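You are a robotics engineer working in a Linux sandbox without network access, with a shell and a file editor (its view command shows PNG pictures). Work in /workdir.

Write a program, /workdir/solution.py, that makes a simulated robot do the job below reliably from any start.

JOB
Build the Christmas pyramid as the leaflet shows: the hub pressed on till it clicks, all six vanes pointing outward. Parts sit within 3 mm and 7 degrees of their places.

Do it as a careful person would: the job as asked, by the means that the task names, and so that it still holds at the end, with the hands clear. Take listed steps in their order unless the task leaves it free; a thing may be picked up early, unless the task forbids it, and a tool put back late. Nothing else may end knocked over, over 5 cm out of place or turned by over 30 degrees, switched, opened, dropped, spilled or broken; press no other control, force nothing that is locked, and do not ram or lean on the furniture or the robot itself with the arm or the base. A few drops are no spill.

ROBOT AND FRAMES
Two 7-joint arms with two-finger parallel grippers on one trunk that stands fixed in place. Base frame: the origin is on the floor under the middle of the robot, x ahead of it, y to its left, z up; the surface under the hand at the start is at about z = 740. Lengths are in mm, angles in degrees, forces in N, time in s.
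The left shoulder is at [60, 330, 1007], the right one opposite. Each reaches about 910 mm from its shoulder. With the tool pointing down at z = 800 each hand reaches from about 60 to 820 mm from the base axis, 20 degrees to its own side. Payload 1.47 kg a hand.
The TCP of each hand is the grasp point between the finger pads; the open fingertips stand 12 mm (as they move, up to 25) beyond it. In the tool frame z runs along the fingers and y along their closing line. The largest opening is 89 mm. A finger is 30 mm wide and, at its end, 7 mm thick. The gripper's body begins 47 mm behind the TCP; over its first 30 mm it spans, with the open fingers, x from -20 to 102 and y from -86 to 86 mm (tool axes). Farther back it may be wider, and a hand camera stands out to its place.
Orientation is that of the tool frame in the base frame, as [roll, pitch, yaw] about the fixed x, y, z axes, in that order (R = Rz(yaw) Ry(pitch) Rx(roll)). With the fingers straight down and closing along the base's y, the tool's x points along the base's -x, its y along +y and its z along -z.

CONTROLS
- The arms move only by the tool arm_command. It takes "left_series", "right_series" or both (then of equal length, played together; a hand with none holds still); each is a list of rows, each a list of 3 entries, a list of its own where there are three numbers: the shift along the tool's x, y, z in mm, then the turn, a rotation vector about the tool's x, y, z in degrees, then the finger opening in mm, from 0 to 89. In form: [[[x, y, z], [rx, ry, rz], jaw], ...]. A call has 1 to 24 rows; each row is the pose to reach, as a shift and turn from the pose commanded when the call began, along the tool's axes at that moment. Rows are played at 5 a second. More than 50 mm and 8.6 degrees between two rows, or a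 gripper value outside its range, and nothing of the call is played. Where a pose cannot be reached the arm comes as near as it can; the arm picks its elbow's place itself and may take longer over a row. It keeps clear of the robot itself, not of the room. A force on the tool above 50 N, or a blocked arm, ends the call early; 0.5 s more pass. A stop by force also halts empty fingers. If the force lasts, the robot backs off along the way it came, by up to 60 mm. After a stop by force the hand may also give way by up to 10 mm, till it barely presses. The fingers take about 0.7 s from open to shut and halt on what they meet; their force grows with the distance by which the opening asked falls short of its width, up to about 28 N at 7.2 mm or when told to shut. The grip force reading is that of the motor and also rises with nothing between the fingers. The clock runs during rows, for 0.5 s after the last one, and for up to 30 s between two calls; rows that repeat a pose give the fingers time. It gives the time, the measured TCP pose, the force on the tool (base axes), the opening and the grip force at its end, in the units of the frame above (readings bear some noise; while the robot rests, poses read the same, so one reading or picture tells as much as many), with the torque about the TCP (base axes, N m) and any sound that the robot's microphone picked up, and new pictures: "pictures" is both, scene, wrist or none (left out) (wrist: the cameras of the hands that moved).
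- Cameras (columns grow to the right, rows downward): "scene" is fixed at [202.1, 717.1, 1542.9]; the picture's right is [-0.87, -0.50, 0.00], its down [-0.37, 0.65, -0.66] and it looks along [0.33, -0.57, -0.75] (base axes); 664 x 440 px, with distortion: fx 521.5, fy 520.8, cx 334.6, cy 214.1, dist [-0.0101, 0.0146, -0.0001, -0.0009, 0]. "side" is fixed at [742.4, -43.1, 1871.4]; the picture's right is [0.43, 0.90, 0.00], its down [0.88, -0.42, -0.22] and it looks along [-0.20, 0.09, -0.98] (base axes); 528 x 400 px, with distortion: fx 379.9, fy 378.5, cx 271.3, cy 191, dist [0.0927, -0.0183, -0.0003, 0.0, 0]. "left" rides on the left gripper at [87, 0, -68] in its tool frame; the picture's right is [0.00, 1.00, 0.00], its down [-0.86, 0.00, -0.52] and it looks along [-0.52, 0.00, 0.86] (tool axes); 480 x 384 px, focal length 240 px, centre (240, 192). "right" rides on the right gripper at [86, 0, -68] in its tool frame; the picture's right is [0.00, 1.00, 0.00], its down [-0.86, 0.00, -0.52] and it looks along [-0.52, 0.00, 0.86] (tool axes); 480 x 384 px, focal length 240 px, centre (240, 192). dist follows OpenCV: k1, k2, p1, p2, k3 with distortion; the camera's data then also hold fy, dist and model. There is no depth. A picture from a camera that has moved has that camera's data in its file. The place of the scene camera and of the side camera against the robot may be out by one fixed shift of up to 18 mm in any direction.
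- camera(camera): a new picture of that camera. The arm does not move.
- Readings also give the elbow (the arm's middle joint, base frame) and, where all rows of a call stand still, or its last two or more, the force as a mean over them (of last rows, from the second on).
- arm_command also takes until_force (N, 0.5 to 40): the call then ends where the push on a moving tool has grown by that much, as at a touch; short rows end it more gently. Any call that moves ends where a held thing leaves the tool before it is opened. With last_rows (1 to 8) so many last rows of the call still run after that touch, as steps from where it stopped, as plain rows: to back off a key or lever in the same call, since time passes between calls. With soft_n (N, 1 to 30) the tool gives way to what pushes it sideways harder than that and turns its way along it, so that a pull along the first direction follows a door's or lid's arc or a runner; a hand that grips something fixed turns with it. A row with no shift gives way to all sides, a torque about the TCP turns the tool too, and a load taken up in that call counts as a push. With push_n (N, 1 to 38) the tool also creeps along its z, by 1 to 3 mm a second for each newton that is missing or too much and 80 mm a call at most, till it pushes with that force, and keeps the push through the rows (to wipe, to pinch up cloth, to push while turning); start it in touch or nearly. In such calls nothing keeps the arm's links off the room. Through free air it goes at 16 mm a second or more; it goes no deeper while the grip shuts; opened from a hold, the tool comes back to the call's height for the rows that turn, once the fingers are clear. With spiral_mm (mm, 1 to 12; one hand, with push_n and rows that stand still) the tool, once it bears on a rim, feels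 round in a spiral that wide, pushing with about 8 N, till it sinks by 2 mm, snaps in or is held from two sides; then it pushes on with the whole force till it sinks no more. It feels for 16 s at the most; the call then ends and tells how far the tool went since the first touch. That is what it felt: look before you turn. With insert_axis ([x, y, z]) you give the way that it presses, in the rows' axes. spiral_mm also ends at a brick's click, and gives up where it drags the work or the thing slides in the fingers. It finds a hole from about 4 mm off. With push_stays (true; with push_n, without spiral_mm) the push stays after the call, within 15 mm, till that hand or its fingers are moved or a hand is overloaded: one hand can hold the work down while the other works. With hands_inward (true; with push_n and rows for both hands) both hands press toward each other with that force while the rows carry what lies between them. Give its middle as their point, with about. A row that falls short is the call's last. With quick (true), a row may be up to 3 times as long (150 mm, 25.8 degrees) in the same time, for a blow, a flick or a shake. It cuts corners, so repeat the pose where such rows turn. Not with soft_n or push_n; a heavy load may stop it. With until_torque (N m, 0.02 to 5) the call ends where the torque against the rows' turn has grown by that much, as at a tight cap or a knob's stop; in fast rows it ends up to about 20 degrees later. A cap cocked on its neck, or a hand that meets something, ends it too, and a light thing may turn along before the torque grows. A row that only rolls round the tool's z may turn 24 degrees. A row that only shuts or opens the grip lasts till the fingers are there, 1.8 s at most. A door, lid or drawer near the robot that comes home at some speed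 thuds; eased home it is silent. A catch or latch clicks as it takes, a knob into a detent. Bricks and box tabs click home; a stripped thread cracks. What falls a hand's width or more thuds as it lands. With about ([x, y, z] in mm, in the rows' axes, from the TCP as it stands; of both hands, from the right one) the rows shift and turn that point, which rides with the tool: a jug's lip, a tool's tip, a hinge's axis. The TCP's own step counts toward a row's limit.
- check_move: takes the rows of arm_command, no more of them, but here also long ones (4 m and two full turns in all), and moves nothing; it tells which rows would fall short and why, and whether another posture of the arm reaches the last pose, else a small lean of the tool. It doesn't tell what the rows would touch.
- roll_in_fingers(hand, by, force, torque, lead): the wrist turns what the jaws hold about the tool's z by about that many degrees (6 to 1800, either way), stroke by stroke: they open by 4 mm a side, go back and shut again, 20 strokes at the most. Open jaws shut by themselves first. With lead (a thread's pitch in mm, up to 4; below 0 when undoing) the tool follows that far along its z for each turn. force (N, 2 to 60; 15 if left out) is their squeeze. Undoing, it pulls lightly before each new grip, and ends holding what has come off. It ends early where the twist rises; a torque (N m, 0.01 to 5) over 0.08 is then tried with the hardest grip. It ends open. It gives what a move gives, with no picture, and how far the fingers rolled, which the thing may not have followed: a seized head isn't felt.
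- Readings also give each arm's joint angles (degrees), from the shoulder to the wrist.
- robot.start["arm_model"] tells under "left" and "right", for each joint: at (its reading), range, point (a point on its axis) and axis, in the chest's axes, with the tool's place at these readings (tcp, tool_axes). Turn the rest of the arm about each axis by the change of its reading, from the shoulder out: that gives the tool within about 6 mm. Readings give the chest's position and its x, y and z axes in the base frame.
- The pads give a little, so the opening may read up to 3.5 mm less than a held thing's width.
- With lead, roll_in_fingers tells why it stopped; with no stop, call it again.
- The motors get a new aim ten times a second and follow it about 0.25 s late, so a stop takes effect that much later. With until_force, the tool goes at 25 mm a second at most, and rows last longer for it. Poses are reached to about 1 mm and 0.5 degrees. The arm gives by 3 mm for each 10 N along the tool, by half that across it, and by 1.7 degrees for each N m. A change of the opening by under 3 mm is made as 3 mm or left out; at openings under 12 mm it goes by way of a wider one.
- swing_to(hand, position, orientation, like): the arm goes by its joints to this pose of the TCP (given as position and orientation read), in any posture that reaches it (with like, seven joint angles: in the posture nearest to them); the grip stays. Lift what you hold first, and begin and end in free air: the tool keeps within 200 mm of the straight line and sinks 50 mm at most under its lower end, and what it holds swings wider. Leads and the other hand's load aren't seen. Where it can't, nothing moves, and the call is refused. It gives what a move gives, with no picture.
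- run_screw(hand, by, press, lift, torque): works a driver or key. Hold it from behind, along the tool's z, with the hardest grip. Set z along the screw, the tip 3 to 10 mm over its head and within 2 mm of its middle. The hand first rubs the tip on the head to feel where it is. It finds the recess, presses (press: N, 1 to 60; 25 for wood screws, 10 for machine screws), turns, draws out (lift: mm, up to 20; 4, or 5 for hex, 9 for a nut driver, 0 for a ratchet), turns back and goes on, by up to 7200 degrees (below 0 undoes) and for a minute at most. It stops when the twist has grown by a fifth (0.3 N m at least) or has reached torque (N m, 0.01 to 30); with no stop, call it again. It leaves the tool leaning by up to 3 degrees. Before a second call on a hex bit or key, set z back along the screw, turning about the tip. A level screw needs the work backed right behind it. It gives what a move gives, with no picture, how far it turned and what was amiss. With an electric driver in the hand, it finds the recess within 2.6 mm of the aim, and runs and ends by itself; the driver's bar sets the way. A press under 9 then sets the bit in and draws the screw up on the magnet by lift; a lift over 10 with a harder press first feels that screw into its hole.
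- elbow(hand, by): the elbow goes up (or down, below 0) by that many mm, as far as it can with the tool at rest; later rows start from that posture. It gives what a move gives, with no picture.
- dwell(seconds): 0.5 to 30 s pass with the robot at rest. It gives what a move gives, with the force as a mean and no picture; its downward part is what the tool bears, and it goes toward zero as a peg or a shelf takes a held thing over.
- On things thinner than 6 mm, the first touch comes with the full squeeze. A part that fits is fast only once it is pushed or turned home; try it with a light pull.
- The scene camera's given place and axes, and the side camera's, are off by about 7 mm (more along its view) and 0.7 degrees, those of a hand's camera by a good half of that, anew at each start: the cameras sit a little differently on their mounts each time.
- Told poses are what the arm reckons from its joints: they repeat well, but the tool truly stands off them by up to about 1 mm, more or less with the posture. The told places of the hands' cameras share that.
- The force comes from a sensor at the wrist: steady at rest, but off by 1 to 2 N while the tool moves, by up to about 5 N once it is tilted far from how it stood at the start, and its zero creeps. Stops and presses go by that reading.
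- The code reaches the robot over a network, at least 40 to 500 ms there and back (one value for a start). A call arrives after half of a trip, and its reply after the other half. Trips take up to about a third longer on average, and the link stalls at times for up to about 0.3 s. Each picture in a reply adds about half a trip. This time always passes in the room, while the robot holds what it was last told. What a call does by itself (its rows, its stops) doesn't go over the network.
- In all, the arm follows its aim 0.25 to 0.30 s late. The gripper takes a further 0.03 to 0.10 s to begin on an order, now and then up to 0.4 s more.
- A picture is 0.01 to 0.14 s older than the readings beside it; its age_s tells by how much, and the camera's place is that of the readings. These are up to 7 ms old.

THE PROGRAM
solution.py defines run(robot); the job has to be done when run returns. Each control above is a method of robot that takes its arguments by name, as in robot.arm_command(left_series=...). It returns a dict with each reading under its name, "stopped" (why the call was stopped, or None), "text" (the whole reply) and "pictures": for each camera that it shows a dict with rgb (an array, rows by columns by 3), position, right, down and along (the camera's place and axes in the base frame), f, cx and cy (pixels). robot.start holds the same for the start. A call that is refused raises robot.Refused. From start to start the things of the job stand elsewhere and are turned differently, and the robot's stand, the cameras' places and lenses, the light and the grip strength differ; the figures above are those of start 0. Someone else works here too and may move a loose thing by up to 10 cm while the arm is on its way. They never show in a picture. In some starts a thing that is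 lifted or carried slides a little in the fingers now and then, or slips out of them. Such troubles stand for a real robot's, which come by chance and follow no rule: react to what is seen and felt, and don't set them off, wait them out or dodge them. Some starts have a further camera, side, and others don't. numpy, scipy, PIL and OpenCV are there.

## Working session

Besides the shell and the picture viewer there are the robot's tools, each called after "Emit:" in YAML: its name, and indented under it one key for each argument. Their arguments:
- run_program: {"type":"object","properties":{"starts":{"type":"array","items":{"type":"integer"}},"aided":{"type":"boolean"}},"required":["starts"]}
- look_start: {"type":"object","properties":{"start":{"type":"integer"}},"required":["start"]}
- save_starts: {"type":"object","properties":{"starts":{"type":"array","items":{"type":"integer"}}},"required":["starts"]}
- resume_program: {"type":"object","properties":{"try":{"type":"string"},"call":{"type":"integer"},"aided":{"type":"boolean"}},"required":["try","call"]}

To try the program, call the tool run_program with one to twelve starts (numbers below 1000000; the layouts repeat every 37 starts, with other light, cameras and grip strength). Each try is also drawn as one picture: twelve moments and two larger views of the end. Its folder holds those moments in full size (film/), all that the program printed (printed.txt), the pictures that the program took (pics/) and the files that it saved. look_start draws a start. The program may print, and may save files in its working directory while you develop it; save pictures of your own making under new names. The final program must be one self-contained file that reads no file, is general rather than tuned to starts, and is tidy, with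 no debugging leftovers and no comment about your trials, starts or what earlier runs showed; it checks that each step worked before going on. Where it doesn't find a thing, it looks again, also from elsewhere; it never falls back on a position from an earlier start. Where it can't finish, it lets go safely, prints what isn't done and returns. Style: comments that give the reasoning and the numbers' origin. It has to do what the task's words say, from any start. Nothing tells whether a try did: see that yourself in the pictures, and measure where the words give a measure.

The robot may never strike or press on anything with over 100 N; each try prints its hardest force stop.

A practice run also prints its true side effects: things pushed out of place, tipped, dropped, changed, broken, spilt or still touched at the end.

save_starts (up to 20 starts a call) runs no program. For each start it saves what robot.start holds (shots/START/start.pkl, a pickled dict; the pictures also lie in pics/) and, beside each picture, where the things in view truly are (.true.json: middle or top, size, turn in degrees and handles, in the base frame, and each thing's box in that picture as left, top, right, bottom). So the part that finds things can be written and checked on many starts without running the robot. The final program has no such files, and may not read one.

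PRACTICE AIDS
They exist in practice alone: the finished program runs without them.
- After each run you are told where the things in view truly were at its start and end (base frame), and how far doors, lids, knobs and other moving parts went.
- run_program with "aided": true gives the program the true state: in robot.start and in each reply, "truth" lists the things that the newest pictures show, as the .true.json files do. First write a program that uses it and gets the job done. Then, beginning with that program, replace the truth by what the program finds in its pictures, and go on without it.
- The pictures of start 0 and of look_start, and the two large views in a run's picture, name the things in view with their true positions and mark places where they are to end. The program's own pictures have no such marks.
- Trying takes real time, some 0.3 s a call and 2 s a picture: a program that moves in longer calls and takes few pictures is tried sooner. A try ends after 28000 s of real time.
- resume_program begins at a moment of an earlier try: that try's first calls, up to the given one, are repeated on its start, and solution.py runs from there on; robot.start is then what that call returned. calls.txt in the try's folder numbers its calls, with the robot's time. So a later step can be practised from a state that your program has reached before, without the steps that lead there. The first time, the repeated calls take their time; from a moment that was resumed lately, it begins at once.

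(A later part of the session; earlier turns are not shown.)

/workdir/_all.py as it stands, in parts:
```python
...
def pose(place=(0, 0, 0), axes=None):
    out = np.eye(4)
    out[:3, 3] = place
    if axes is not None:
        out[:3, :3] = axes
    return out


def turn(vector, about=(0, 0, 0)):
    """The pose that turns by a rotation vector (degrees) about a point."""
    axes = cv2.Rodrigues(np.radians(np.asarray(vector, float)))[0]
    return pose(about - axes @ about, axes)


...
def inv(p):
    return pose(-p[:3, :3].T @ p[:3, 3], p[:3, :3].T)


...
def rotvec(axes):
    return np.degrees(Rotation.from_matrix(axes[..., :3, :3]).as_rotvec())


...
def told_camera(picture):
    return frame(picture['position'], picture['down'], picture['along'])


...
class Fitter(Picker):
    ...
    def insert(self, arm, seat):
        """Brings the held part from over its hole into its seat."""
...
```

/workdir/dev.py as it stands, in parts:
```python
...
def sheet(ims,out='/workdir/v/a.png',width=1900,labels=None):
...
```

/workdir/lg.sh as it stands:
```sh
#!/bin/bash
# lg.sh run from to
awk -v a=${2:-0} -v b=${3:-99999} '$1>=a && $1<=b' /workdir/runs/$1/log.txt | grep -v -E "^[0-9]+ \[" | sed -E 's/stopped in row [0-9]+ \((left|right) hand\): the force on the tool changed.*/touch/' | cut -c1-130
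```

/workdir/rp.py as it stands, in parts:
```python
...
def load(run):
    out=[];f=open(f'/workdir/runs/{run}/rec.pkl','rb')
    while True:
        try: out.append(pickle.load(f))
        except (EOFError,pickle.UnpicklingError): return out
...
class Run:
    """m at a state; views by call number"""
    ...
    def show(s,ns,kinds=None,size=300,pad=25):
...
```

```bash
cd /workdir && cat src/p7_plan.py
```

```text
# ---------------------------------------------------------------------------------------------
# Choosing a grasp that works at both ends
# ---------------------------------------------------------------------------------------------

BACK = 50.0  # the open fingers start this far from a grasp, and end this far from a seat
HOVER = 8.0  # height of a part's foot over the mouth of its hole while both are measured
STAND_OFF = 130.0  # from there the two hands approach each other in a straight line
HANDOVER_COST = 1.5
LEAST_GAP = 1.3  # between a finger and anything that it is not to touch


class Grip:
    """A way to pinch a part: across its `width` along `closing`, with the pads over `patch`.

    The patch's points lie in the middle plane. Pads that cover `enough` of them hold firmly.
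    """

    def __init__(self, kind, closing, width, patch, enough, cost=0.0):
        self.kind, self.closing, self.width = kind, closing, width
        self.patch, self.enough, self.cost = patch, enough, cost
        self.round = kind not in ('bar', 'vane')
        self.coarse = kind != 'vane' or width < 5  # only a vane's stem has to be met to the millimetre
        self.opening, self.release = width + 12, max(width + 8, 12.5)  # under 12 mm the jaws overshoot
        self.leans = range(-180, 180, 10) if kind == 'vane' else range(-90, 91, 15)
        self.yaws = range(0, PERIOD[kind], 15) if self.round and PERIOD[kind] else (0,)


def along_axis(low, high):
    return np.outer(np.arange(low + 0.5, high), Z)


def lattice(*spans, step=1.0):
    return box(*(np.arange(low + step / 2, high, step) if high > low else (low,) for low, high in spans))


def blade_patch():
    points = lattice((5, 76), (-15, 15), (0, 0), step=3.0)
    return apply(BLADE, points[np.abs(points[:, 1]) < 5.3 + points[:, 0] * 0.165])


GRIPS = [Grip('spindle', Y, 15.8, along_axis(90, 117), 22),
         Grip('fir', Y, 20.6, along_axis(25, 33), 8),
         Grip('fir', Y, 22.8, along_axis(10, 18), 8, cost=0.5),
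         Grip('post', Y, 21.0, along_axis(124, 138), 14),
         Grip('post', Y, 17.8, along_axis(45, 110), 25, cost=0.3),
         Grip('bar', Y, 28.0, lattice((-20, 20), (0, 0), (0, 16), step=2.0), 85),
         Grip('candle', Y, 13.8, along_axis(20, 63), 20),
         Grip('hub', Y, 63.8, along_axis(0, HUB_TOP), 14),
         *(Grip('vane', way * Y, 5.8, lattice((-4.4, 4.4), (0, 0), (13, 48)), 70) for way in (1, -1)),
         *(Grip('vane', way * X, 8.8, lattice((0, 0), (-2.9, 2.9), (13, 48)), 55) for way in (1, -1)),
         *(Grip('vane', way * BLADE[:3, 2], 2.4, blade_patch(), 28, cost=0.3) for way in (1, -1))]


def off_finger(points, x, tip, half_x, length, rounding):
    """Distances of points from a finger's face (below 0 on it), for finger places (x, tip) in rows."""
    dx = np.abs(points[:, 0] - x[:, None]) - half_x + rounding
    dz = np.abs(points[:, 2] - tip[:, None] + length / 2) - length / 2 + rounding
    return np.hypot(np.maximum(dx, 0), np.maximum(dz, 0)) + np.minimum(np.maximum(dx, dz), 0) - rounding


@lru_cache(maxsize=None)
def pad_places(grip, lean):
    """Tool poses in the part's frame that pinch it from one direction, and their costs, the best first."""
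    down = np.cross(grip.closing, np.cross(grip.closing, Z))
    tool = frame(grip.patch.mean(0), grip.closing, apply(turn(lean * grip.closing), down))
    patch, skin = apply(inv(tool), grip.patch), apply(inv(tool), SHAPES[grip.kind].skin)
    (x0, _, z0), (x1, _, z1) = patch.min(0), patch.max(0)
    x, _, tip = lattice((x0 - 12, x1 + 12), (0, 0), (z0 + 3, z1 + 20), step=1.0 + grip.coarse).T
    # Round things squirt out of the pads' edge, so they count only from some way in.
    inside = -off_finger(patch, x, tip - 1.4, 14.6, 37, 2.4)
    covered = ramp(inside, 2, 6) if grip.round else ramp(inside, -0.5, 1.5)
    hold = np.minimum(covered.sum(1) / grip.enough, 1)
    x, tip, covered, hold = (values[hold > 0.35] for values in (x, tip, covered, hold))
    wider = skin[(np.abs(skin[:, 1]) > grip.width / 2 + 0.4) & (np.abs(skin[:, 1]) < grip.opening / 2 + 8)]
    clear = off_finger(wider, x, tip, 16.2, 60, 4.5).min(1, initial=ROOMY)
    centre = covered @ patch / covered.sum(1, keepdims=True)
    # A push on the part's foot twists it out of the pads the more, the farther they are off its axis.
    lever = norm(apply(tool, centre)[:, :2])
    cost = (grip.cost + 4 * (1 - hold) ** 2 + 1.2 * ramp(clear, 4.5, LEAST_GAP) + 0.015 * lever
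            + 0.015 * np.hypot(centre[:, 0] - x, tip - centre[:, 2] - 11))
    order = [k for k in np.argsort(cost) if clear[k] > LEAST_GAP]
    tools = np.tile(tool, (len(order), 1, 1))
    tools[:, :3, 3] = apply(tool, np.c_[x, 0 * x, tip - fingertip(grip.width)][order])
    return tools, cost[order]


@lru_cache(maxsize=None)
def finger_corners(opening):
    corners = pads(opening).points
    return corners[ConvexHull(corners).vertices]


@lru_cache(maxsize=None)
def spins(kind):
    """The turns about its axis that leave a part the same."""
    return np.array([turn(yaw * Z) for yaw in range(0, 360, PERIOD[kind] or 15)])


def unlike_grasps(grip, lean, at=None, obstacles=None):
    """Yields a few grasps from one direction, with their costs; the fingers clear what the part lies on."""
    grasps, costs = pad_places(grip, lean)
    left = np.ones(len(grasps), bool)
    if obstacles:
        tools = at @ grasps
        corners = finger_corners(round(grip.opening)) @ tools[:, :3, :3].transpose(0, 2, 1) + tools[:, None, :3, 3]
        left = corners[..., 2].min(1) > TABLE + LEAST_GAP
        left[left] = obstacles.flat_gaps(corners[left]).min(1) > LEAST_GAP
    for spacing in (3, 4, 5, 6, 8, 10, 12, 12):
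        if left.any():
            k = left.argmax()
            left &= norm(grasps[:, :3, 3] - grasps[k, :3, 3]) > spacing
            yield grasps[k], costs[k]


def hands_gap(tool, opening, other, other_opening, detail=half_hand):
    """The gap between two grippers; with `pads` for the detail, between their fingers only."""
    shape = detail(round(opening))
    local = shape.near(inv(other) @ tool, coarse_skin(detail(round(other_opening))), 10, mirrored=True)[0]
    return shape.gaps(local).min(initial=10)


@lru_cache(maxsize=None)
def coarse_skin(shape):
    return np.vstack(both_sides([shape.points, shape.skin[::5]])).T.copy()


class End:
    """One end of a carry: the part's pose and the tool's, in a seat or else where it is picked up."""

    def __init__(self, at, seat, tool, joints, cost):
        self.at, self.seat, self.tool, self.joints, self.cost = at, seat, tool, joints, cost
        self.rise = 45.0 + (seat.depth if seat else 5)  # from there up the part may be swung
        self.way_out = -tool[:3, 2]  # of the open fingers
        self.postures, self.hopeless = None, False

    @property
    def ready(self):
        return pose(BACK * self.way_out) @ self.tool

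    @property
    def top(self):
        return pose(self.rise * Z) @ self.tool


def reach(arm, spots, grasps):
    """For each (pose, seat) spot and its grasp, the end that the arm makes of it, or None."""
    tools = np.array([at for at, _ in spots]) @ grasps
    down = np.flatnonzero(tools[:, 2, 2] < [0.3 if seat else -0.15 for _, seat in spots])
    ends = [None] * len(spots)
    for k, joints, cost in zip(down, *arm.chain.solve(tools[down], arm.joints, effort=0.3)):
        at, seat = spots[k]
        if np.isfinite(cost):
            if seat:
                # The hand's own camera should have the part's foot in its picture, and near.
                foot = apply(inv(tools[k] @ arm.mount.at), at[:3, 3])
                cost += 1.2 * ramp(abs(np.degrees(np.arctan2(foot[1], foot[2])) + 3), 28, 38) + norm(foot) / 400
            ends[k] = End(at, seat, tools[k], joints, cost + 0.5 * (1 + tools[k, 2, 2]))
    return ends


class Hold:
    """One arm's grasp of a part, and the best of the ends that it has in mind, worked out when asked for.

    Holds from the same direction share their `rough` ends, so a hopeless one is tried only once.
    """

    spare = 0.5  # a plan leaves this much more room in a seat, since no grasp comes out quite as planned

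    def __init__(self, arm, part, grip, lean, grasp, weakness, rough, obstacles):
        self.arm, self.part, self.grip, self.lean, self.grasp = arm, part, grip, lean, grasp
        self.weakness, self.rough, self.obstacles = weakness, rough, obstacles
        self.least = min((end.cost for end in rough), default=np.inf)

    @cached_property
    def end(self):
        rough, best = [end for end in self.rough if not end.hopeless], None
        ends = reach(self.arm, [(end.at, end.seat) for end in rough], self.grasp) if rough else []
        for end, like in sorted(((end, like) for end, like in zip(ends, rough) if end), key=lambda pair: pair[0].cost):
            if best and best.cost < end.cost + 0.2:
                break
            end.cost += self.tightness(end)
            like.hopeless = end.hopeless
            if end.cost < (best.cost if best else np.inf):
                best = end
        return best

    @property
    def cost(self):
        return self.end.cost if self.end else np.inf

    def tightness(self, end):
        """The cost of the gaps on the ways into and out of an end; infinite if one is too small."""
        def gap(things, way, distances, opening):
            smallest = 8
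            for distance in distances:
                if smallest > LEAST_GAP:
                    smallest = things.hand_gap(pose(way * distance) @ end.tool, opening, smallest)
            return smallest

        obstacles, grip, chain = self.obstacles, self.grip, self.arm.chain
        opening = grip.release if end.seat else grip.opening
        spare = self.spare if end.seat else min(self.spare, 0)
        least = gap(obstacles, Z, (0,), opening) - spare
        end.hopeless = least < -9 or obstacles.ball_gaps(chain.balls(end.joints)[:, :-6]).min() < -12
        if least < LEAST_GAP or end.hopeless:
            return np.inf
        least = min(least if end.seat else ROOMY, gap(obstacles, Z, (4, 14, 28, end.rise), grip.width) - spare)
        if least < LEAST_GAP:
            return np.inf
        own = Obstacles([Thing(self.part.kind, end.at)], np.inf, -np.inf)
        room = -np.inf
        for way in (end.way_out, unit(end.way_out + Z), Z):
            if room < min(least, 4):
                more = min(gap(obstacles, way, (4, 12, 25, BACK), opening), 3 * gap(own, way, (0, 10, 25), opening) - 2)
                if more > room + 0.5:
                    room, end.way_out = more, way
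        least = min(least, room - min(spare, 0))
        if least > LEAST_GAP:
            end.postures = straight_postures(chain, [end.tool, end.ready, end.top], end.joints)
        if end.postures is None:
            return np.inf
        balls = chain.balls(end.postures)
        if obstacles.ball_gaps(balls[:, :-6]).min() < 0 or at_trunk(balls).any():
            return np.inf
        buried = not end.seat and obstacles.load_gap(self.part, pose(18 * Z) @ end.at) < 1.5
        return 1.5 * ramp(least, 7, LEAST_GAP) + 2 * buried


class Taken(Hold):
    """The grasp that an arm has of its part, with the ends at (pose, seat) spots in mind."""

    spare = -0.7

    def __init__(self, arm, spots=(), obstacles=None):
        rough = list(filter(None, reach(arm, spots, inv(arm.in_hand)))) if spots else []
        super().__init__(arm, arm.held, arm.hold.grip, arm.hold.lean, inv(arm.in_hand), 0.0, rough, obstacles)
        if obstacles is None:
            self.least, self.end = 0.0, End(arm.held.at, None, arm.at, arm.joints, 0.0)


def straight_postures(chain, tools, like):
    """Postures for poses near one another, if they are so alike that rows lead from one to the next."""
    postures, costs = chain.solve(tools, like, effort=10)
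    return postures if np.isfinite(costs).all() and np.abs(postures - postures[0]).max() < 38 else None


class Plan:
    """A hold that picks the part up and one that places it; they meet if they are of different arms."""

    def __init__(self, cost, pick, place, meeting=None):
        self.cost, self.pick, self.place, self.meeting = cost, pick, place, meeting


class Meeting:
    """Where a part changes hands: the taker's grasp, and each arm's tool poses and postures, near and far."""

    def __init__(self, grasp, tools, postures):
        self.grasp, self.tools, self.postures = grasp, tools, postures


class Planner(Watcher):
    """Searches parts, grasps and arms for the carry that is firmest and has the most room."""

    def __init__(self, robot):
        super().__init__(robot)
        self.failed = []  # the holds with which the present step has gone wrong

    def grudge(self, arm, grip, lean):
        """The extra cost of a way that has failed before, so that the next try is another."""
        return sum(0.7 for hold in self.failed if (hold.arm, hold.grip) == (arm, grip) and abs(wrap(hold.lean - lean)) < 25)

    def directions(self, part, arm, poses, seat):
        """For each direction of grasp (grip, lean, yaw), the ends that the arm reaches among the poses."""
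        keys = [(grip, lean, yaw) for grip in GRIPS if grip.kind == part.kind for lean in grip.leans for yaw in grip.yaws
                if len(pad_places(grip, lean)[0])]
        grasps = np.repeat([turn(yaw * Z) @ pad_places(grip, lean)[0][0] for grip, lean, yaw in keys], len(poses), 0)
        ends = reach(arm, [(at, seat) for at in poses] * len(keys), grasps)
        found = {key: list(filter(None, ends[k * len(poses):][:len(poses)])) for k, key in enumerate(keys)}
        return {key: rough for key, rough in found.items() if rough}

    def picks(self, part):
        """All holds that may pick the part up."""
        at, obstacles, holds = part.at, self.obstacles(part).around(part.middle), []
        if not PERIOD[part.kind]:
            # A round part may be given any turn; with a level y, it can be pinched where it lies.
            at = frame(at[:3, 3], np.cross(at[:3, 2], Z if part.tilt > 3 else at[:3, 3] * (1, 1, 0)), at[:3, 2])
        for arm in self.arms:
            for (grip, lean, yaw), rough in self.directions(part, arm, at @ spins(part.kind), None).items():
                roomiest = max(rough, key=lambda end: apply(end.tool, finger_corners(round(grip.opening)))[:, 2].min())
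                holds += [Hold(arm, part, grip, lean, turn(yaw * Z) @ grasp, weakness + self.grudge(arm, grip, lean), rough, obstacles)
                          for grasp, weakness in unlike_grasps(grip, lean, roomiest.at @ turn(yaw * Z), obstacles)]
        return holds

    def places(self, part, seat, arms):
        """All holds that may put such a part into the seat."""
        at = self.seat_pose(seat)
        obstacles = self.obstacles(part).around(at[:3, 3])
        return [Hold(arm, part, grip, lean, turn(yaw * Z) @ grasp, weakness + self.grudge(arm, grip, lean), rough, obstacles)
                for arm in arms for (grip, lean, yaw), rough in self.directions(part, arm, at @ spins(part.kind), seat).items()
                for grasp, weakness in unlike_grasps(grip, lean)]

    def direct_plan(self, picks, places):
        """The best plan in which one arm does it all."""
        def direction(hold):
            return hold.arm, hold.grip, hold.lean, round(azimuth(hold.grasp[:3, 1]))

        like, best, patience = {direction(place): place for place in places}, None, 0
        same = {(place.arm, place.grasp.tobytes()): place for place in places}
        pairs = [(pick, like[direction(pick)]) for pick in picks if direction(pick) in like]
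        for pick, other in sorted(pairs, key=lambda pair: pair[0].weakness + pair[0].least + pair[1].least):
            # The longer the search goes on after a first plan, the more a better one has to promise.
            most = best.cost - pick.weakness if best else np.inf
            if pick.least + other.least > most - 0.2 - 0.01 * patience:
                break
            place = same.setdefault((pick.arm, pick.grasp.tobytes()), Hold(
                pick.arm, pick.part, pick.grip, pick.lean, pick.grasp, pick.weakness, other.rough, other.obstacles))
            if pick.least + place.cost < most and pick.cost + place.cost < most:
                best = Plan(pick.weakness + pick.cost + place.cost, pick, place)
            patience += bool(best)
        return best

    def handover_plan(self, picks, places, most=np.inf):
        """The best plan that costs less than `most` in which one arm picks the part up and the other places it."""
        bounds = [np.array([hold.weakness + hold.least for hold in holds]) for holds in (picks, places)]
        costs = np.add.outer(*bounds) + HANDOVER_COST
        costs[np.equal.outer([pick.arm.side for pick in picks], [place.arm.side for place in places])] = np.inf
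        checked, tries = set(), 0
        while costs.size and costs.min() < most and tries < 4000:
            i, j = np.unravel_index(costs.argmin(), costs.shape)
            pick, place = picks[i], places[j]
            if pick not in checked:
                checked.add(pick)
                costs[i] += pick.cost - pick.least
            elif place not in checked:
                checked.add(place)
                costs[:, j] += place.cost - place.least
            else:
                meeting = self.meeting(pick, place)
                if meeting:
                    return Plan(costs[i, j], pick, place, meeting)
                costs[i, j], tries = np.inf, tries + 1
        return None

    def meeting(self, giver, taker):
        """Finds how the two hands fit on the part together, and where both arms can then be."""
        grasps = spins(giver.part.kind)[::1 if PERIOD[giver.part.kind] else 2] @ taker.grasp
        # Hands that point at each other are farthest apart.
        for grasp in sorted(grasps, key=lambda grasp: grasp[:3, 2] @ giver.grasp[:3, 2])[:7]:
            meeting = (self.hands_fit(giver.grasp, giver.grip, grasp, taker.grip, 3.2 + giver.spare)
                       and self.meeting_place(giver, taker, grasp))
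            if meeting:
                return meeting
        return None

    @staticmethod
    def hands_fit(giver, givers_grip, taker, takers_grip, least):
        """Whether the taker's open fingers can come in, and the giver's then go out, with a gap to spare."""
        return all(hands_gap(giver, givers_grip.width, taker @ pose(-back * Z), takers_grip.opening, detail) > least + 0.1 * back
                   and hands_gap(giver @ pose(-back * Z), givers_grip.release, taker, takers_grip.width, detail) > least + 0.1 * back
                   for detail, back in ((pads, 0), (half_hand, 0), (half_hand, 15), (half_hand, 40)))

    def meeting_place(self, giver, taker, grasp):
        """Over the table, and low, so that a part that is lost does not fall far."""
        axes = Rotation.random(600, random_state=0).as_matrix()
        axes = axes[((axes @ giver.grasp[:3, 2]) @ (0, np.sign(giver.arm.chain.shoulder[1]), 0) < 0.2)
                    & ((axes @ giver.grasp[:3, 2])[:, 2] < 0.1) & ((axes @ grasp[:3, 2])[:, 2] < 0.1)][:80]
        x = max(self.table[1, 0] - TABLE_DEPTH + 110, 450)
        poses = np.array([pose((x, y, z), a) for a in axes for y in (-130, 130) for z in (TABLE + 200, TABLE + 320)]).reshape(-1, 4, 4)
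        arms, grasps, obstacles = (giver.arm, taker.arm), (giver.grasp, grasp), self.obstacles(giver.part)
        solved = [arm.chain.solve(poses @ own, arm.joints, 0.3) for arm, own in zip(arms, grasps)]
        costs = solved[0][1] + solved[1][1] + (poses[:, 2, 3] - TABLE) / 300
        for k in np.argsort(costs)[:min(np.isfinite(costs).sum(), 40)]:
            tools = [poses[k] @ own @ np.array([np.eye(4), pose(-STAND_OFF * Z)]) for own in grasps]
            postures = [straight_postures(arm.chain, own, joints[k]) for arm, own, (joints, _) in zip(arms, tools, solved)]
            if any(own is None for own in postures):
                continue
            one, two = balls = [arm.chain.balls(own) for arm, own in zip(arms, postures)]
            apart_by = min(arm_gaps(one[:, :-6], two).min(), arm_gaps(two[:, :-6], one).min(),
                           arm_gaps(one[1:], two[:1])[0] - 5, arm_gaps(two[1:], one[:1])[0] - 5)
            if apart_by > ARMS_APART and all(obstacles.ball_gaps(own).min() > 15 and not at_trunk(own).any() for own in balls):
                return Meeting(grasp, tools, postures)
        return None

    def open_seats(self, kind):
        """The far seats come first, so that the hands need not reach over what they have built."""
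        return sorted(self.free_seats(kind), key=lambda seat: -self.seat_pose(seat)[0, 3])

    def plan(self, picks, kind):
        """The best plan for the first seat that one of the picks can fill, or None."""
        for seat in self.open_seats(kind) if picks else ():
            places = self.places(picks[0].part, seat, self.arms)
            direct = self.direct_plan(picks, places)
            plan = self.handover_plan(picks, places, direct.cost if direct else np.inf) or direct
            if plan:
                return plan
        return None

    def plan_from_hand(self, arm):
        """The same for a part that is in the fingers already."""
        part, taken = arm.held, Taken(arm)
        for seat in self.open_seats(part.kind):
            at = self.seat_pose(seat)
            direct = Taken(arm, [(spun, seat) for spun in at @ spins(part.kind)], self.obstacles().around(at[:3, 3]))
            if direct.cost > HANDOVER_COST + 1.5:
                plan = self.handover_plan([taken], self.places(part, seat, [self.other(arm)]), direct.cost)
                if plan:
                    return plan
            if direct.end:
                return Plan(direct.cost, taken, direct)
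        return None

    def resting_place(self, arm):
        """A hold that puts the held part down on free table, if possible where there is a plan for it."""
        part, obstacles, found = arm.held, self.obstacles(), []
        spots = level_grid(self.table + [[70, 250], [-150, -250]], 35, TABLE + 25).reshape(-1, 3)
        room = np.minimum(obstacles.tree.query(spots)[0], 90) * (obstacles.flat_gaps(spots) > 5)
        # Both arms reach best some 430 mm ahead, in the middle.
        worth = room / 30 - np.abs(spots[:, 1]) / 150 - np.abs(spots[:, 0] - 430) / 200
        for _ in range(8):
            spot = spots[worth.argmax()]
            worth[norm(spots - spot) < 60] = -np.inf
            for tilt in [np.eye(4)] * (part.kind != 'vane') + lying(part.kind):
                points = apply(tilt, part.shape.points)
                rest = pose(-np.r_[points[:, :2].mean(0), points[:, 2].min()]) @ tilt
                poses = [pose((*spot[:2], TABLE + 2)) @ turn(yaw * Z) @ rest for yaw in range(0, 360, 30)]
                poses = [spun for at in poses if obstacles.load_gap(part, pose(15 * Z) @ at) > 12 for spun in at @ spins(part.kind)]
                hold = Taken(arm, [(at, None) for at in poses], obstacles.around(spot))
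                if hold.rough and hold.end:
                    if self.plan(self.picks(Thing(part.kind, pose(-2 * Z) @ hold.end.at)), part.kind):
                        return hold
                    found.append(hold)
        return found[0] if found else None
```

```bash
cd /workdir && cat dev.py && sed -n 1,80p src/p3b_search.py && ls runs && ls runs/012*
```

```text
import glob,os,sys,pickle,time
exec(compile(''.join(open(f).read() for f in sorted(glob.glob('/workdir/src/p*.py'))),'/workdir/_all.py','exec'))
open('/workdir/_all.py','w').write(''.join(open(f).read() for f in sorted(glob.glob('/workdir/src/p*.py'))))
np.set_printoptions(precision=2,suppress=True,linewidth=200)
def told(p):
    C=np.c_[p['right'],p['down'],p['along']];u,_,v=np.linalg.svd(C);return pose(p['position'],u@v)
def draw(view,items,screens=(),sc=3,crop=True,pad=25,size=None):
    P=[]
    for shape,at in items:
        pts,n,c,w=outline(view,shape,at,[*view.screens,*screens,*[i for i in items if i[1] is not at]],3)
        if len(pts): P.append(view.project(apply(at,pts))[0])
    P=np.vstack(P) if P else np.array([[240,192.]])
    lo=np.maximum(P.min(0)-pad,0).astype(int);hi=np.minimum(P.max(0)+pad,view.size).astype(int)
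    if not crop: lo,hi=np.array([0,0]),view.size
    if size: sc=min(6,size/max(hi-lo))
    im=cv2.resize(view.rgb[lo[1]:hi[1],lo[0]:hi[0],::-1].astype(np.uint8),None,fx=sc,fy=sc,interpolation=cv2.INTER_CUBIC)
    for u in (P-lo)*sc: cv2.circle(im,tuple(np.round((u-.5)*16).astype(int)),16 if sc>1.5 else 8,(255,0,255),-1,cv2.LINE_AA,4)
    return im[::-1,::-1].copy()
def sheet(ims,out='/workdir/v/a.png',width=1900,labels=None):
    rows=[[]];w=0
    for k,i in enumerate(ims):
        if labels: i=i.copy();cv2.putText(i,str(labels[k]),(2,12),0,.45,(0,0,0),3);cv2.putText(i,str(labels[k]),(2,12),0,.45,(0,255,255),1)
        if w+i.shape[1]>width and rows[-1]: rows.append([]);w=0
        rows[-1].append(i);w+=i.shape[1]+2
    R=[]
    for r in rows:
        h=max(i.shape[0] for i in r);R.append(np.hstack([cv2.copyMakeBorder(i,0,h-i.shape[0]+2,0,2,0) for i in r]))
    w=max(r.shape[1] for r in R)
    cv2.imwrite(out,np.vstack([cv2.copyMakeBorder(r,0,0,0,w-r.shape[1],0) for r in R]))
def log(*a):
    if VERBOSE: print(*a)
VERBOSE=[]
def show(p): return ''
_time=time

# ---------------------------------------------------------------------------------------------
# Finding things
# ---------------------------------------------------------------------------------------------

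# The colour by which each part is sought, and the turns about its own z that leave it the same.
MAIN_COLOUR = {'spindle': WHITE, 'hub': WOOD, 'bar': RED, 'post': WOOD, 'candle': RED, 'fir': GREEN, 'vane': WOOD}
PERIOD = {'base': 180, 'spindle': 120, 'hub': 60, 'bar': 180, 'post': 0, 'candle': 0, 'fir': 0, 'vane': 360}


def screens_of(things, *without):
    return [(thing.shape, thing.at) for thing in things if thing not in without]


def evidence(view, colour, things=()):
    """+1 where the colour shows, -1 where it doesn't, 0 where something known accounts for the pixel."""
    known = [piece for thing in things for piece, own in zip(thing.pieces(), thing.shape.colours)
             if thing.kind not in SLABS or own in (colour, WHITE, BRASS)]
    out = view.colour(colour) / np.float32(127.5) - 1
    out[view.screened | view.mask(known, 3)] = 0
    return out


def from_above(views, maps, grid):
    """The mean of the views' maps at a level grid of points, drawn toward 0 where few views tell."""
    total, weight = np.zeros((2, *grid.shape[:2]), np.float32)
    for view, image in zip(views, maps):
        uv, depth = view.project(grid)
        seen = sample(image, uv, cv2.BORDER_CONSTANT) * (depth > 50)
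        total += seen
        weight += np.abs(seen)
    return total / (weight + 0.7)


def level_grid(bounds, step, z):
    (x0, y0), (x1, y1) = bounds
    return np.stack(np.broadcast_arrays(*np.ix_(np.arange(x0, x1, step), np.arange(y0, y1, step)), z), -1)


def find_table(views):
    """The corners (near right, far left) of the green table top, as far as the views show it."""
    grid = level_grid(((100, -1000), (1500, 1000)), 8, TABLE)
    green = from_above(views, [evidence(view, CLOTH) for view in views], grid) > 0.3
    green = grid[ndimage.binary_opening(green, np.ones((5, 5)))][:, :2]
    return np.array([green.min(0), green.max(0)]) if len(green) > 500 else None


def find_slab(kind, views, things, table):
    """Finds one of the large flat things: its colours within its outline, and not around it."""
    shape, step = SHAPES[kind], 4
    grid = level_grid(table + [[-20], [20]], step, TABLE + (5 if kind == 'leaflet' else BOARD_TOP))
    pieces = {colour: np.flatnonzero(shape.colours == colour)[-4:] for colour in set(shape.colours)}
    plans = {colour: from_above(views, [evidence(view, colour, things) for view in views], grid) for colour in pieces}
    size = step * int(norm(shape.points[:, :2]).max() / step + 5)
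    square = level_grid(((-size, -size), (size + 1, size + 1)), step, 0.0)
    kernels = {}
    for colour, chosen in pieces.items():
        gap = np.min([shape.gaps(square.reshape(-1, 3) + shape.centres[k, 2] * Z)[:, k] for k in chosen], 0)
        front = square[..., 0].ravel() < (40 if kind == 'leaflet' else np.inf)  # behind the leaflet all is white
        inside, around = front & (gap < 0), front & (gap > 3) & (gap < 16)
        kernels[colour] = (inside / inside.sum() - around / around.sum()).reshape(square.shape[:2]) / 2 / len(pieces)
    best = (0.35, None)
    for yaw in (range(-45, 46, 3) if kind == 'leaflet' else range(0, 180, 3)):
        spin = cv2.getRotationMatrix2D((size / step, size / step), yaw, 1)
        score = sum(cv2.filter2D(plans[colour], -1, cv2.warpAffine(kernel, spin, kernel.shape), borderType=cv2.BORDER_CONSTANT)
                    for colour, kernel in kernels.items())
        if score.max() > best[0]:
            best = (score.max(), pose((*grid.reshape(-1, 3)[score.argmax(), :2], TABLE)) @ turn(yaw * Z))
    if best[1] is None:
        return None
    # The base is nearly square, so only its edges and holes tell which way it is turned.
    bodies = [fit(views, [Body(shape, best[1] @ turn(yaw * Z), (8, 8, 0.5, 0.1, 0.1, 3))], screens_of(things),
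                  reaches=(10, 6, 3, 2), slack=0.5, spacing=6)[0] for yaw in ((0, 90) if kind == 'base' else (0,))]
    best = max(bodies, key=merit)
    return Thing(kind, flat_on_table(best.at), views) if merit(best) > 0.4 else None


def flat_on_table(at):
    return pose((*at[:2, 3], TABLE)) @ turn(azimuth(at[:3, 0]) * Z)

003_start0
004_start0
005_start46
005_start9
006_start37
006_start38
006_start39
006_start40
006_start41
006_start42
006_start43
006_start44
006_start45
006_start47
006_start48
006_start49
007_start50
007_start51
007_start52
007_start53
007_start54
007_start55
007_start56
007_start57
007_start58
007_start59
007_start60
007_start62
008_start0
009_start0
009_start2
009_start22
010_start2
010_start22
011_start2
011_start22
012_start2
012_start22
012_start9
runs/012_start2:
calls.txt
film
film.png
log.txt
pics
printed.txt
rec.pkl
solution.py
states.pkl

runs/012_start22:
calls.txt
film
film.png
log.txt
pics
printed.txt
rec.pkl
solution.py
states.pkl

runs/012_start9:
calls.txt
film
film.png
log.txt
pics
printed.txt
rec.pkl
solution.py
states.pkl
```

```bash
cd /workdir && export OMP_NUM_THREADS=1 OPENBLAS_NUM_THREADS=1 && cat tr.py && cat > /tmp/c1.py <<'E'
import sys; sys.path.insert(0,'/workdir')
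from rp import *
run=sys.argv[1]
rec=load(run)
st=rec[0][2]
mount={}
def tool(r,side): return pose(r[f'{side}_position'],Rotation.from_euler('xyz',r[f'{side}_orientation'],degrees=True).as_matrix())
for s in('left','right'): mount[s]=inv(tool(st,s))@told_camera(st['pictures'][s])
prev=None
for n,(name,k,r,_) in enumerate(rec[:110]):
    if isinstance(r,str): continue
    if name=='camera':
        s=k['camera'];t=told_camera(r['pictures'][s])@inv(mount[s]);a=tool(prev[1],s)
        d=inv(a)@t
        print(n,s[0],prev[0][:5],'tool',d[:3,3],rotvec(d),'base',t[:3,3]-a[:3,3], 'z',a[:3,2], list(r.keys())[:4] if n<4 else '')
    elif 'left_position' in r: prev=(name,r)
E
python /tmp/c1.py 012_start9 | cut -c1-150
```

```text
import json,glob,sys
def truth(i):
    seen={}
    for f in glob.glob(f'shots/{i}/pics/*.true.json'):
        for t in json.load(open(f))['things']:
            seen[(t['name'],tuple(t['centre']))]=t
    return [seen[k] for k in sorted(seen)]
if __name__=='__main__':
    import collections
    by=collections.defaultdict(list)
    for i in range(37):
        for t in truth(i): by[t['name']].append((i,t))
    for n,l in by.items():
        print(n,len(l),set(tuple(t['size']) for i,t in l), set(k for i,t in l for k in t))
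        if n in('red candle','turned post'): l=l[:8]
        print('; '.join(f"{i}:{int(t['centre'][0])},{int(t['centre'][1])},{int(t['centre'][2])} y{int(t['yaw'])} t{t['tilt']}" for i,t in l))
2 l arm_c tool [ 0.05 -0.01  0.03] [0.   0.05 0.  ] base [-0.05 -0.01 -0.03] z [ 0.  0. -1.] ['stopped', 'text', 'taken', 'pictures']
3 r arm_c tool [-0.05  0.08  0.04] [ 0.01  0.06 -0.06] base [ 0.05  0.08 -0.04] z [ 0.  0. -1.] ['stopped', 'text', 'taken', 'pictures']
5 l arm_c tool [ 0.05 -0.    0.13] [0.   0.05 0.  ] base [-0.05 -0.   -0.13] z [ 0.  0. -1.] 
6 r arm_c tool [-0.05  0.08  0.04] [ 0.01  0.06 -0.06] base [ 0.05  0.08 -0.04] z [ 0.  0. -1.] 
8 l arm_c tool [ 0.05 -0.    0.13] [0.   0.05 0.  ] base [-0.05 -0.   -0.13] z [ 0.  0. -1.] 
9 r arm_c tool [-0.05 -0.03  0.04] [ 0.01  0.06 -0.06] base [ 0.05 -0.03 -0.04] z [ 0.  0. -1.] 
12 l dwell tool [-0.63 -1.7   0.04] [ 0.15  0.1  -0.05] base [-1.67 -0.53 -0.49] z [ 0.09  0.44 -0.89] 
15 l dwell tool [-1.11 -1.78 -0.14] [0.28 0.06 0.05] base [-1.96  0.51 -0.57] z [ 0.4   0.31 -0.86] 
18 l dwell tool [-1.92  0.01 -0.76] [ 0.18 -0.2   0.05] base [-1.44  1.45 -0.32] z [ 0.4  -0.31 -0.86] 
21 l dwell tool [-1.23  0.95 -0.35] [ 0.08 -0.18 -0.04] base [-0.91  1.26 -0.33] z [ 0.09 -0.44 -0.89] 
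24 r dwell tool [ 0.81 -1.9   0.53] [ 0.24 -0.12  0.08] base [2.02 0.68 0.09] z [ 0.4  -0.31 -0.86] 
27 r dwell tool [ 1.39 -1.42  0.77] [ 0.35 -0.12  0.04] base [1.59 1.42 0.08] z [ 0.53  0.   -0.85] 
30 r dwell tool [ 1.13 -2.02  0.47] [ 0.19 -0.16  0.04] base [2.26 0.58 0.32] z [ 0.41 -0.31 -0.86] 
33 r dwell tool [1.18 0.36 0.79] [0.26 0.18 0.03] base [ 0.37  1.41 -0.15] z [ 0.1   0.44 -0.89] 
37 l dwell tool [-1.62 -0.39 -0.22] [ 0.33  0.   -0.01] base [-1.54  0.18 -0.64] z [ 0.33 -0.7  -0.64] 
42 l dwell tool [-1.97  0.14  0.24] [ 0.15 -0.17 -0.07] base [-1.52  1.02  0.78] z [-0.4   0.31 -0.87] 
49 l arm_c tool [-2.1   0.24  0.17] [ 0.15 -0.2  -0.08] base [-1.64  0.99  0.92] z [-0.4   0.31 -0.86] 
54 l arm_c tool [-1.83 -0.06  0.25] [ 0.13 -0.1  -0.04] base [-1.34  1.06  0.72] z [-0.41  0.29 -0.86] 
58 l arm_c tool [-2.04 -0.39  0.25] [ 0.17 -0.15 -0.11] base [-1.27  1.44  0.81] z [-0.41  0.3  -0.86] 
60 l arm_c tool [-1.7   0.17 -0.08] [ 0.16 -0.11 -0.04] base [-1.25  0.71  0.93] z [-0.41  0.3  -0.86] 
65 l arm_c tool [-2.02 -0.03  0.09] [ 0.15 -0.18 -0.05] base [-1.4   1.09  0.96] z [-0.41  0.31 -0.86] 
68 l arm_c tool [-1.73  0.26  0.38] [ 0.09 -0.18 -0.12] base [-1.49  0.8   0.56] z [-0.41  0.31 -0.86] 
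73 l dwell tool [-2.12 -0.72  0.02] [ 0.26 -0.04 -0.1 ] base [-2.15  0.62 -0.08] z [-0.12 -0.5  -0.86] 
77 l dwell tool [-1.57  0.59 -0.13] [ 0.05 -0.14 -0.04] base [-0.96  1.05  0.91] z [-0.15  0.48 -0.86] 
84 l arm_c tool [-1.5   0.52 -0.32] [ 0.15 -0.19 -0.02] base [-0.85  0.92  1.03] z [-0.16  0.47 -0.87] 
88 l arm_c tool [-1.92 -0.39  0.08] [ 0.15 -0.1  -0.03] base [-1.15  1.33  0.86] z [-0.39  0.29 -0.88] 
92 l arm_c tool [-1.75  0.18  0.59] [ 0.17 -0.12 -0.05] base [-1.58  0.92  0.32] z [-0.39  0.28 -0.88] 
96 l arm_c tool [-1.94 -0.1   0.17] [ 0.11 -0.12 -0.08] base [-1.38  1.12  0.79] z [-0.39  0.29 -0.88] 
100 l arm_c tool [-1.97 -0.08  0.1 ] [ 0.11 -0.11 -0.09] base [-1.39  1.1   0.87] z [-0.39  0.29 -0.88] 
102 l arm_c tool [-1.66  0.01  0.09] [ 0.12 -0.17 -0.09] base [-1.22  0.88  0.72] z [-0.38  0.29 -0.88] 
108 l arm_c tool [-2.08 -0.1  -0.13] [ 0.13 -0.11 -0.06] base [-1.36  1.11  1.14] z [-0.4   0.29 -0.87] 
```

```bash
cd /workdir && export OMP_NUM_THREADS=1 OPENBLAS_NUM_THREADS=1 && cat > /tmp/c2.py <<'E'
import sys; sys.path.insert(0,'/workdir')
from rp import *
from scipy.optimize import least_squares
def tool(r,side): return pose(r[f'{side}_position'],Rotation.from_euler('xyz',r[f'{side}_orientation'],degrees=True).as_matrix())
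for run in sys.argv[1:]:
  rec=load(run);st=rec[0][2]
  for s in('left','right'):
    P=[(tool(st,s),told_camera(st['pictures'][s]))]
    for n,(name,k,r,_) in enumerate(rec):
        if isinstance(r,str): continue
        if name=='camera':
            if k['camera']==s and prev[0]=='dwell': P.append((tool(prev[1],s),told_camera(r['pictures'][s])))
        elif 'left_position' in r: prev=(name,r)
    M0=inv(P[0][0])@P[0][1]
    def res(x):
        out=[]
        for t,c in P:
            m=t@M0@pose(x[:3])@turn(x[3:6])
            m=pose(x[6:9])@turn(x[9:12],t[:3,3])@m
            d=inv(m)@c;out+=[*d[:3,3],*(3*rotvec(d))]
        return np.r_[out,0.01*x]
    x=least_squares(res,np.zeros(12)).x;r=res(x)[:-12].reshape(-1,6);r0=res(np.zeros(12))[:-12].reshape(-1,6)
    print(run,s,len(P),'x',x,'rms before',np.sqrt((r0**2).mean(0)),'after',np.sqrt((r**2).mean(0)))
E
python /tmp/c2.py 012_start9 012_start2 012_start22 011_start2 | cut -c1-250
```

```text
012_start9 left 33 x [-0.3   0.69  0.68 -0.02 -0.11 -0.06 -1.03  0.24  0.22  0.13  0.04  0.05] rms before [0.8  1.14 0.85 0.33 0.44 0.41] after [0.17 0.17 0.16 0.1  0.09 0.08]
012_start9 right 28 x [-0.46 -0.86 -0.24 -0.02 -0.16 -0.06  0.96  0.58 -0.07  0.14  0.05  0.06] rms before [0.73 1.14 0.47 0.31 0.58 0.32] after [0.11 0.12 0.17 0.08 0.1  0.08]
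012_start2 left 21 x [ 0.12  0.8   0.79 -0.04 -0.03 -0.03 -1.    0.09  0.34  0.01  0.05 -0.03] rms before [0.72 1.3  0.77 0.23 0.16 0.11] after [0.19 0.21 0.16 0.08 0.1  0.1 ]
012_start2 right 14 x [-0.76 -0.78 -0.81 -0.02  0.06 -0.04  1.08  0.39 -0.22  0.01  0.04 -0.05] rms before [1.3  0.94 0.54 0.13 0.22 0.06] after [0.17 0.12 0.16 0.08 0.1  0.06]
012_start22 left 21 x [-0.76 -0.09  0.31  0.01 -0.01  0.05 -0.18  0.68  0.28  0.01  0.02  0.01] rms before [0.76 0.46 0.31 0.11 0.08 0.17] after [0.17 0.13 0.16 0.09 0.08 0.11]
012_start22 right 17 x [ 0.66 -0.35 -0.45 -0.04 -0.05  0.05  0.38 -0.72 -0.12  0.01  0.02  0.02] rms before [1.03 0.54 0.65 0.18 0.19 0.15] after [0.15 0.14 0.12 0.09 0.07 0.11]
011_start2 left 16 x [ 0.13  0.72  0.7  -0.03 -0.05 -0.03 -0.91 -0.01  0.29  0.01  0.03 -0.03] rms before [0.66 1.15 0.69 0.15 0.25 0.12] after [0.16 0.16 0.15 0.1  0.08 0.09]
011_start2 right 16 x [-0.61 -0.87 -0.72 -0.01  0.07 -0.08  1.17  0.37 -0.07  0.01 -0.   -0.08] rms before [0.97 1.21 0.92 0.17 0.3  0.26] after [0.2  0.16 0.11 0.09 0.13 0.07]
```

```bash
cd /workdir && ./lg.sh 012_start9 0 330 | cut -c1-110
```

```text
33 spindle t=44 cpu 13 1.0 lw16l-30t30(0.1,0.2)-lw16l-30t30(0.1,0.7) [582. 532. 834.] tilt 0
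37 confirm spindle merit 0.94 moved 1.2
37 review light board support 0.97 length 373
42 confirm spindle merit 0.85 moved 1.5
45 reach_in short 0.5 [ 0.5 -0.7 -0.3]
46 pinch width 16.0 of 15.8 [ 0.2 -0.5 -0.1]
49 held merit 0.88 by 0.7 [-0.2 0.2 -0.2 0.2 0.2 -0.1] width 16.0
49 deliver 0.6 lw16l-30t30(0.0,0.0)-lw16l-30t30(0.0,0.6)
54 work [0.87 0.92] unsure 0.17 0.09 slip [ 0.3 -0.3 -0.1 -0.1 0.2 0.1]
54 line_up off [ 0.49 -0.44 17.4 ] [0. 0.3 0.3]
58 work [0.88 0.92] unsure 0.17 0.08 slip [-0.2 -0.3 -0. 0. -0.1 -0. ]
58 line_up off [-1.44 -0.24 -0.19] [ 0.1 0.3 -0.2]
60 work [0.87 0.92] unsure 0.17 0.08 slip [ 0.3 0.5 -0.3 -0. 0. 0.1]
60 line_up off [-0.24 0.05 0. ] [-0.1 0.2 0.1]
64 ! left touch
64 lower to -1.5 got 1.1 [-0.2 -0.6 0.2]
65 work [0.9 0.91] unsure 0.17 0.06 slip [-0.4 -0.2 0.2 -0. 0. 0. ]
65 height 1.2
68 seated merit 0.93 [0.2 0.1 1.1] [-0.1 -0.1 -0.6]
68 fir t=108 cpu 22 2.1 lw21l-30t30(0.9,0.2)-lw21l-30t30(0.9,1.0) [652. 213. 772.] tilt 0
73 confirm fir merit 0.84 moved 1.9
77 confirm fir merit 0.81 moved 1.3
80 reach_in short 0.8 [-0.2 -0.5 0. ]
81 pinch width 20.5 of 20.6 [-0.2 -0.4 0.6]
84 held merit 0.69 by 2.9 [ 1.3 0.4 -2.2 -0.1 -1. 0.3] width 20.5
84 deliver 0.9 lw21l-30t30(0.0,0.0)-lw21l-30t29(0.0,0.9)
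88 work [0.91 0.64] unsure 0.43 0.23 slip [-0.1 -0.8 -0. -0.2 -0.4 -0.5]
88 line_up off [ 0.28 -0.57 16.16] [-0.1 -0.4 0. ]
92 work [0.89 0.64] unsure 0.44 0.19 slip [0.1 0.5 0.7 0.2 0.7 0.2]
92 line_up off [-0.71 -0.14 -0.11] [ 0.2 0.5 -0. ]
96 work [0.88 0.63] unsure 0.45 0.19 slip [-0.2 -0.2 -0.4 -0.1 -0.2 -0.1]
96 line_up off [ 0.53 -0.2 0.93] [-0.1 -0.1 0. ]
100 work [0.86 0.64] unsure 0.44 0.20 slip [-0. 0. -0. 0. 0. 0.]
101 ! left touch
101 lower to -1.5 got 6.9 [-0.3 0. 0. ]
102 work [0.85 0.56] unsure 1.02 0.34 slip [ 0.4 0.1 0.1 0.1 0.4 -0. ]
102 height 6.7
103 line_up off [-0.52 0.16 -2.06] [ 0. 0.2 -0. ]
107 ! left touch
107 lower to -1.5 got 7.6 [ 0.5 -0.8 0.5]
108 work [0.76 0.55] unsure 0.73 0.26 slip [-0.5 -0.1 -0.3 -0. -0.1 -0. ]
108 height 9.2
109 line_up off [ 1.81 -0.21 0.53] [ 0.6 1.9 -0. ]
113 ! left touch
113 lower to -1.5 got 0.6 [-0.2 0.1 0.4]
114 work [0.77 0.5 ] unsure 2.41 0.36 slip [ 0.5 -0.2 0.1 -0.1 -0.5 -0.1]
114 held merit 0.48 by 0.2 [-0. -0. -0. 0. -0.2 0. ] width 20.5
114 height 0.5
117 seated merit 0.53 [-0.4 0.1 0.1] [-0.1 -0.5 0. ]
117 fir t=172 cpu 31 2.4 lw21l-30t30(0.9,0.2)-lw21l-30t29(0.9,1.3) [350. 455. 770.] tilt 0
122 confirm fir merit 0.84 moved 2.3
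125 confirm fir merit 0.80 moved 1.0
128 reach_in short 0.7 [ 0.2 -0.3 -0.2]
129 pinch width 20.8 of 20.6 [-0. -0. 0.]
132 held merit 0.66 by 1.1 [-0.6 -0.8 -0.1 -0.5 -0.8 -0.2] width 20.8
132 deliver 0.7 lw21l-30t30(0.0,0.0)-lw21l-30t28(0.0,0.7)
135 host [0.88] [ 0.6 -1.9 0.2 -0.2 -0.1 -0.2] eye [ 152. -126. 149.]
135 review base support 0.84 length 1148
141 work [0.93 0.73] unsure 0.42 0.18 slip [ 0.7 -0.6 -0.7 -0.2 0.6 -0.2]
141 line_up off [-2.57 1.15 17.81] [0.6 0.5 0. ]
146 work [0.9 0.65] unsure 0.43 0.14 slip [ 0.2 0. 0.2 -0.1 -0. 0.1]
146 line_up off [-0.09 0.32 -0.15] [ 0.2 -0.2 -0. ]
150 lower to -1.5 got -0.3 [0.7 1.4 2.1]
152 work [0.91 0.53] unsure 2.62 0.33 slip [ 0. -0.1 -0.2 0.2 0. -0.1]
152 height 0.6
156 seated merit 0.73 [ 0. -0.2 -0.1] [-0.1 0.2 0. ]
156 fir t=220 cpu 36 2.3 rw21l-30t30(0.9,0.3)-rw21l-30t28(0.9,1.1) [350. 346. 769.] tilt 0
164 confirm fir merit 0.82 moved 3.1
168 confirm fir merit 0.68 moved 2.7
171 reach_in short 0.8 [-0.3 -0.1 0.5]
172 pinch width 20.8 of 20.6 [-0.3 -0.2 0.6]
175 held merit 0.69 by 1.6 [-0.2 -1.3 0.2 -0.8 0.1 -0.2] width 20.8
175 deliver 0.7 rw21l-30t30(0.0,0.0)-rw21l-30t28(0.0,0.7)
187 work [0.09 0.7 ] unsure 0.50 1.09 slip [ 0.4 0.8 0.1 0.2 -0.6 0.3]
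187 line_up off [ 0.65 -0.92 17.45] [-0.2 -0.2 -0. ]
192 work [0.07 0.63] unsure 0.53 0.96 slip [-0. -0.1 0.2 -0.1 0. -0.1]
192 line_up off [-0.02 -0.71 0.15] [-0.1 -0.2 -0. ]
197 work [0.08 0.63] unsure 0.55 0.81 slip [ 0. 0. -0.2 -0. -0.1 -0. ]
197 line_up off [-0.3 -0.11 -0.23] [-0.1 -0.3 0. ]
201 lower to -1.5 got -1.2 [-0.6 -0.1 0.4]
203 work [0.03 0.58] unsure 2.73 4.21 slip [-0.5 0.1 0.1 -0.4 0.3 0.2]
203 height -1.0
207 seated merit 0.34 [ 0.5 -0.4 -1. ] [ 0.3 0. -0. ]
215 seated merit 0.49 [ 2. 0.2 -7.3] [ 1.3 -1. -0. ]
215 MISHAP the fir is not in its seat
215 search ['fir']
229 review base support 0.04 length 2712
229 found; missing []
229 fir t=314 cpu 50 2.5 rw21l15t16(1.0,0.1)-rw21l15t14(1.0,1.4) [453. 146. 794.] tilt 1
234 confirm fir merit 0.75 moved 2.2
234 review base support 0.62 length 886
238 confirm fir merit 0.48 moved 1.9
241 reach_in short 0.6 [-0.9 -0.1 0.6]
242 pinch width 20.8 of 20.6 [-0.8 -0.2 0.7]
245 held merit 0.73 by 1.3 [ 0.1 0.1 -1.1 -0.8 -0.4 -0.2] width 20.8
245 deliver 1.0 rw21l15t15(0.0,0.0)-rw21l15t14(0.0,1.0)
249 host [0.93] [-0.1 0.3 -0.8 -0.4 -0. -1.8] eye [-113. 196. 93.]
249 review base support 0.90 length 615
254 work [0.92 0.65] unsure 0.45 0.20 slip [ 0.3 0.1 -0.6 0.2 -0. 0.1]
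254 line_up off [ 0.37 -2.19 16.87] [-0.8 0.2 -0. ]
259 work [0.93 0.62] unsure 0.53 0.54 slip [ 0.3 -0.2 0.4 -0. 0.1 -0.1]
259 line_up off [ 0.75 0.61 -0.18] [-0.2 0. -0. ]
264 work [0.91 0.6 ] unsure 0.52 0.54 slip [-0.2 -0.1 0.3 -0. 0.1 -0. ]
264 line_up off [0.32 0.49 0.76] [-0.2 0.2 0. ]
269 work [0.92 0.6 ] unsure 0.53 0.55 slip [ 0.2 -0. -0.9 0.1 -0.3 0. ]
270 ! right touch
270 lower to -1.5 got 8.5 [-0.7 -0.1 1.2]
272 work [0.4 0.46] unsure 0.56 0.65 slip [ 0.3 -0.1 -0.5 -0.2 0.2 -0. ]
272 held merit 0.52 by 1.3 [-1. -0.1 0.8 0.2 0. 0. ] width 20.8
272 height 7.5
273 line_up off [ 0.68 2.32 -1.87] [0.5 0.4 0. ]
277 ! right touch
277 lower to -1.5 got 7.4 [-1.1 -0.3 1.3]
279 work [0.41 0.45] unsure 0.53 0.65 slip [ 0.6 0. 0.1 -0. -0.1 0. ]
279 held merit 0.52 by 1.9 [-1.3 -0.1 0.9 0.5 -0.8 0.1] width 20.8
279 height 7.5
280 line_up off [ 1.23 1.76 -1.88] [ 0. -0.6 -0. ]
284 ! right touch
284 lower to -1.5 got 7.5 [-1.1 -0.2 1.8]
286 work [0.42 0.53] unsure 0.54 0.64 slip [-0.5 0.1 0. -0.2 0.2 -0. ]
286 height 7.4
287 line_up off [ 0.08 1.54 -2.01] [0.1 0.4 0. ]
291 ! right touch
291 lower to -1.5 got 7.2 [-0.7 -0.2 1.4]
293 work [0.48 0.59] unsure 0.49 0.64 slip [ 1.5 0.3 -1.1 -0.1 -0.7 0.1]
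293 height 8.9
294 line_up off [-0.57 -1.38 -0.33] [-0.4 -0.3 -0. ]
298 ! right touch
298 lower to -1.5 got 8.7 [-0.7 0. 1.6]
300 work [0.48 0.51] unsure 0.51 0.63 slip [ 0.2 -0.1 -0.2 0.2 -0.7 0.1]
300 height 8.9
301 line_up off [-1.3 -0.35 0.72] [ 0. -1.3 -0. ]
305 ! right touch
305 lower to -1.5 got 9.1 [-0.6 -0.4 1.4]
307 work [0.47 0.49] unsure 0.87 0.62 slip [-1.4 -0.4 0.6 0.6 -1.1 -0.1]
307 held merit 0.14 by 11.6 [-3. -0.3 0.3 0.3 0.2 -0.1] width 20.8
307 height 9.3
308 line_up off [ 2.61 -0.44 0.02] [-0.9 -0.5 -0. ]
312 ! right touch
312 lower to -1.5 got 9.3 [-0.8 -0.3 1. ]
314 work [0.45 0.15] unsure 0.94 0.56 slip [-1.4 -0.3 -0. 0.2 0.7 0. ]
314 held merit 0.13 by 12.7 [-1.8 -0.2 0.4 0.1 -0.7 -0.1] width 20.8
314 height 9.4
315 line_up off [-0.87 1.51 0.58] [-0. -0.2 -0. ]
319 ! right touch
319 lower to -1.5 got 9.2 [-0.5 -0.2 1.3]
321 work [0.46 0.15] unsure 0.76 0.50 slip [-2.4 -0.1 -0. -0.1 0.3 -0.2]
321 held merit 0.14 by 11.5 [-2.5 -0. 0.5 0. 0.8 -0.1] width 20.8
321 height 9.1
322 line_up off [ 2.1 -1.56 -0.17] [0. 0.4 0. ]
326 ! right touch
326 lower to -1.5 got 9.6 [-0.9 -0.5 1.4]
328 work [0.47 0.13] unsure 0.96 0.55 slip [-0.9 -0.2 0.1 -0.2 0.5 -0.2]
328 held merit 0.15 by 11.4 [-3.7 -0.2 0.4 0.1 0.7 -0.1] width 20.8
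328 height 9.4
329 line_up off [-0.23 -1.89 -0.19] [0.2 0.2 0. ]
```

```bash
cd /workdir && export OMP_NUM_THREADS=1 OPENBLAS_NUM_THREADS=1 && cat > /tmp/s1.py <<'E'
import sys; sys.path.insert(0,'/workdir')
from rp import *
R=Run('012_start9')
ims,lab=R.show([100,102,269,272,286],size=330,pad=30)
sheet(ims,labels=lab,width=1400)
E
python /tmp/s1.py
```

```text
(no output)
```

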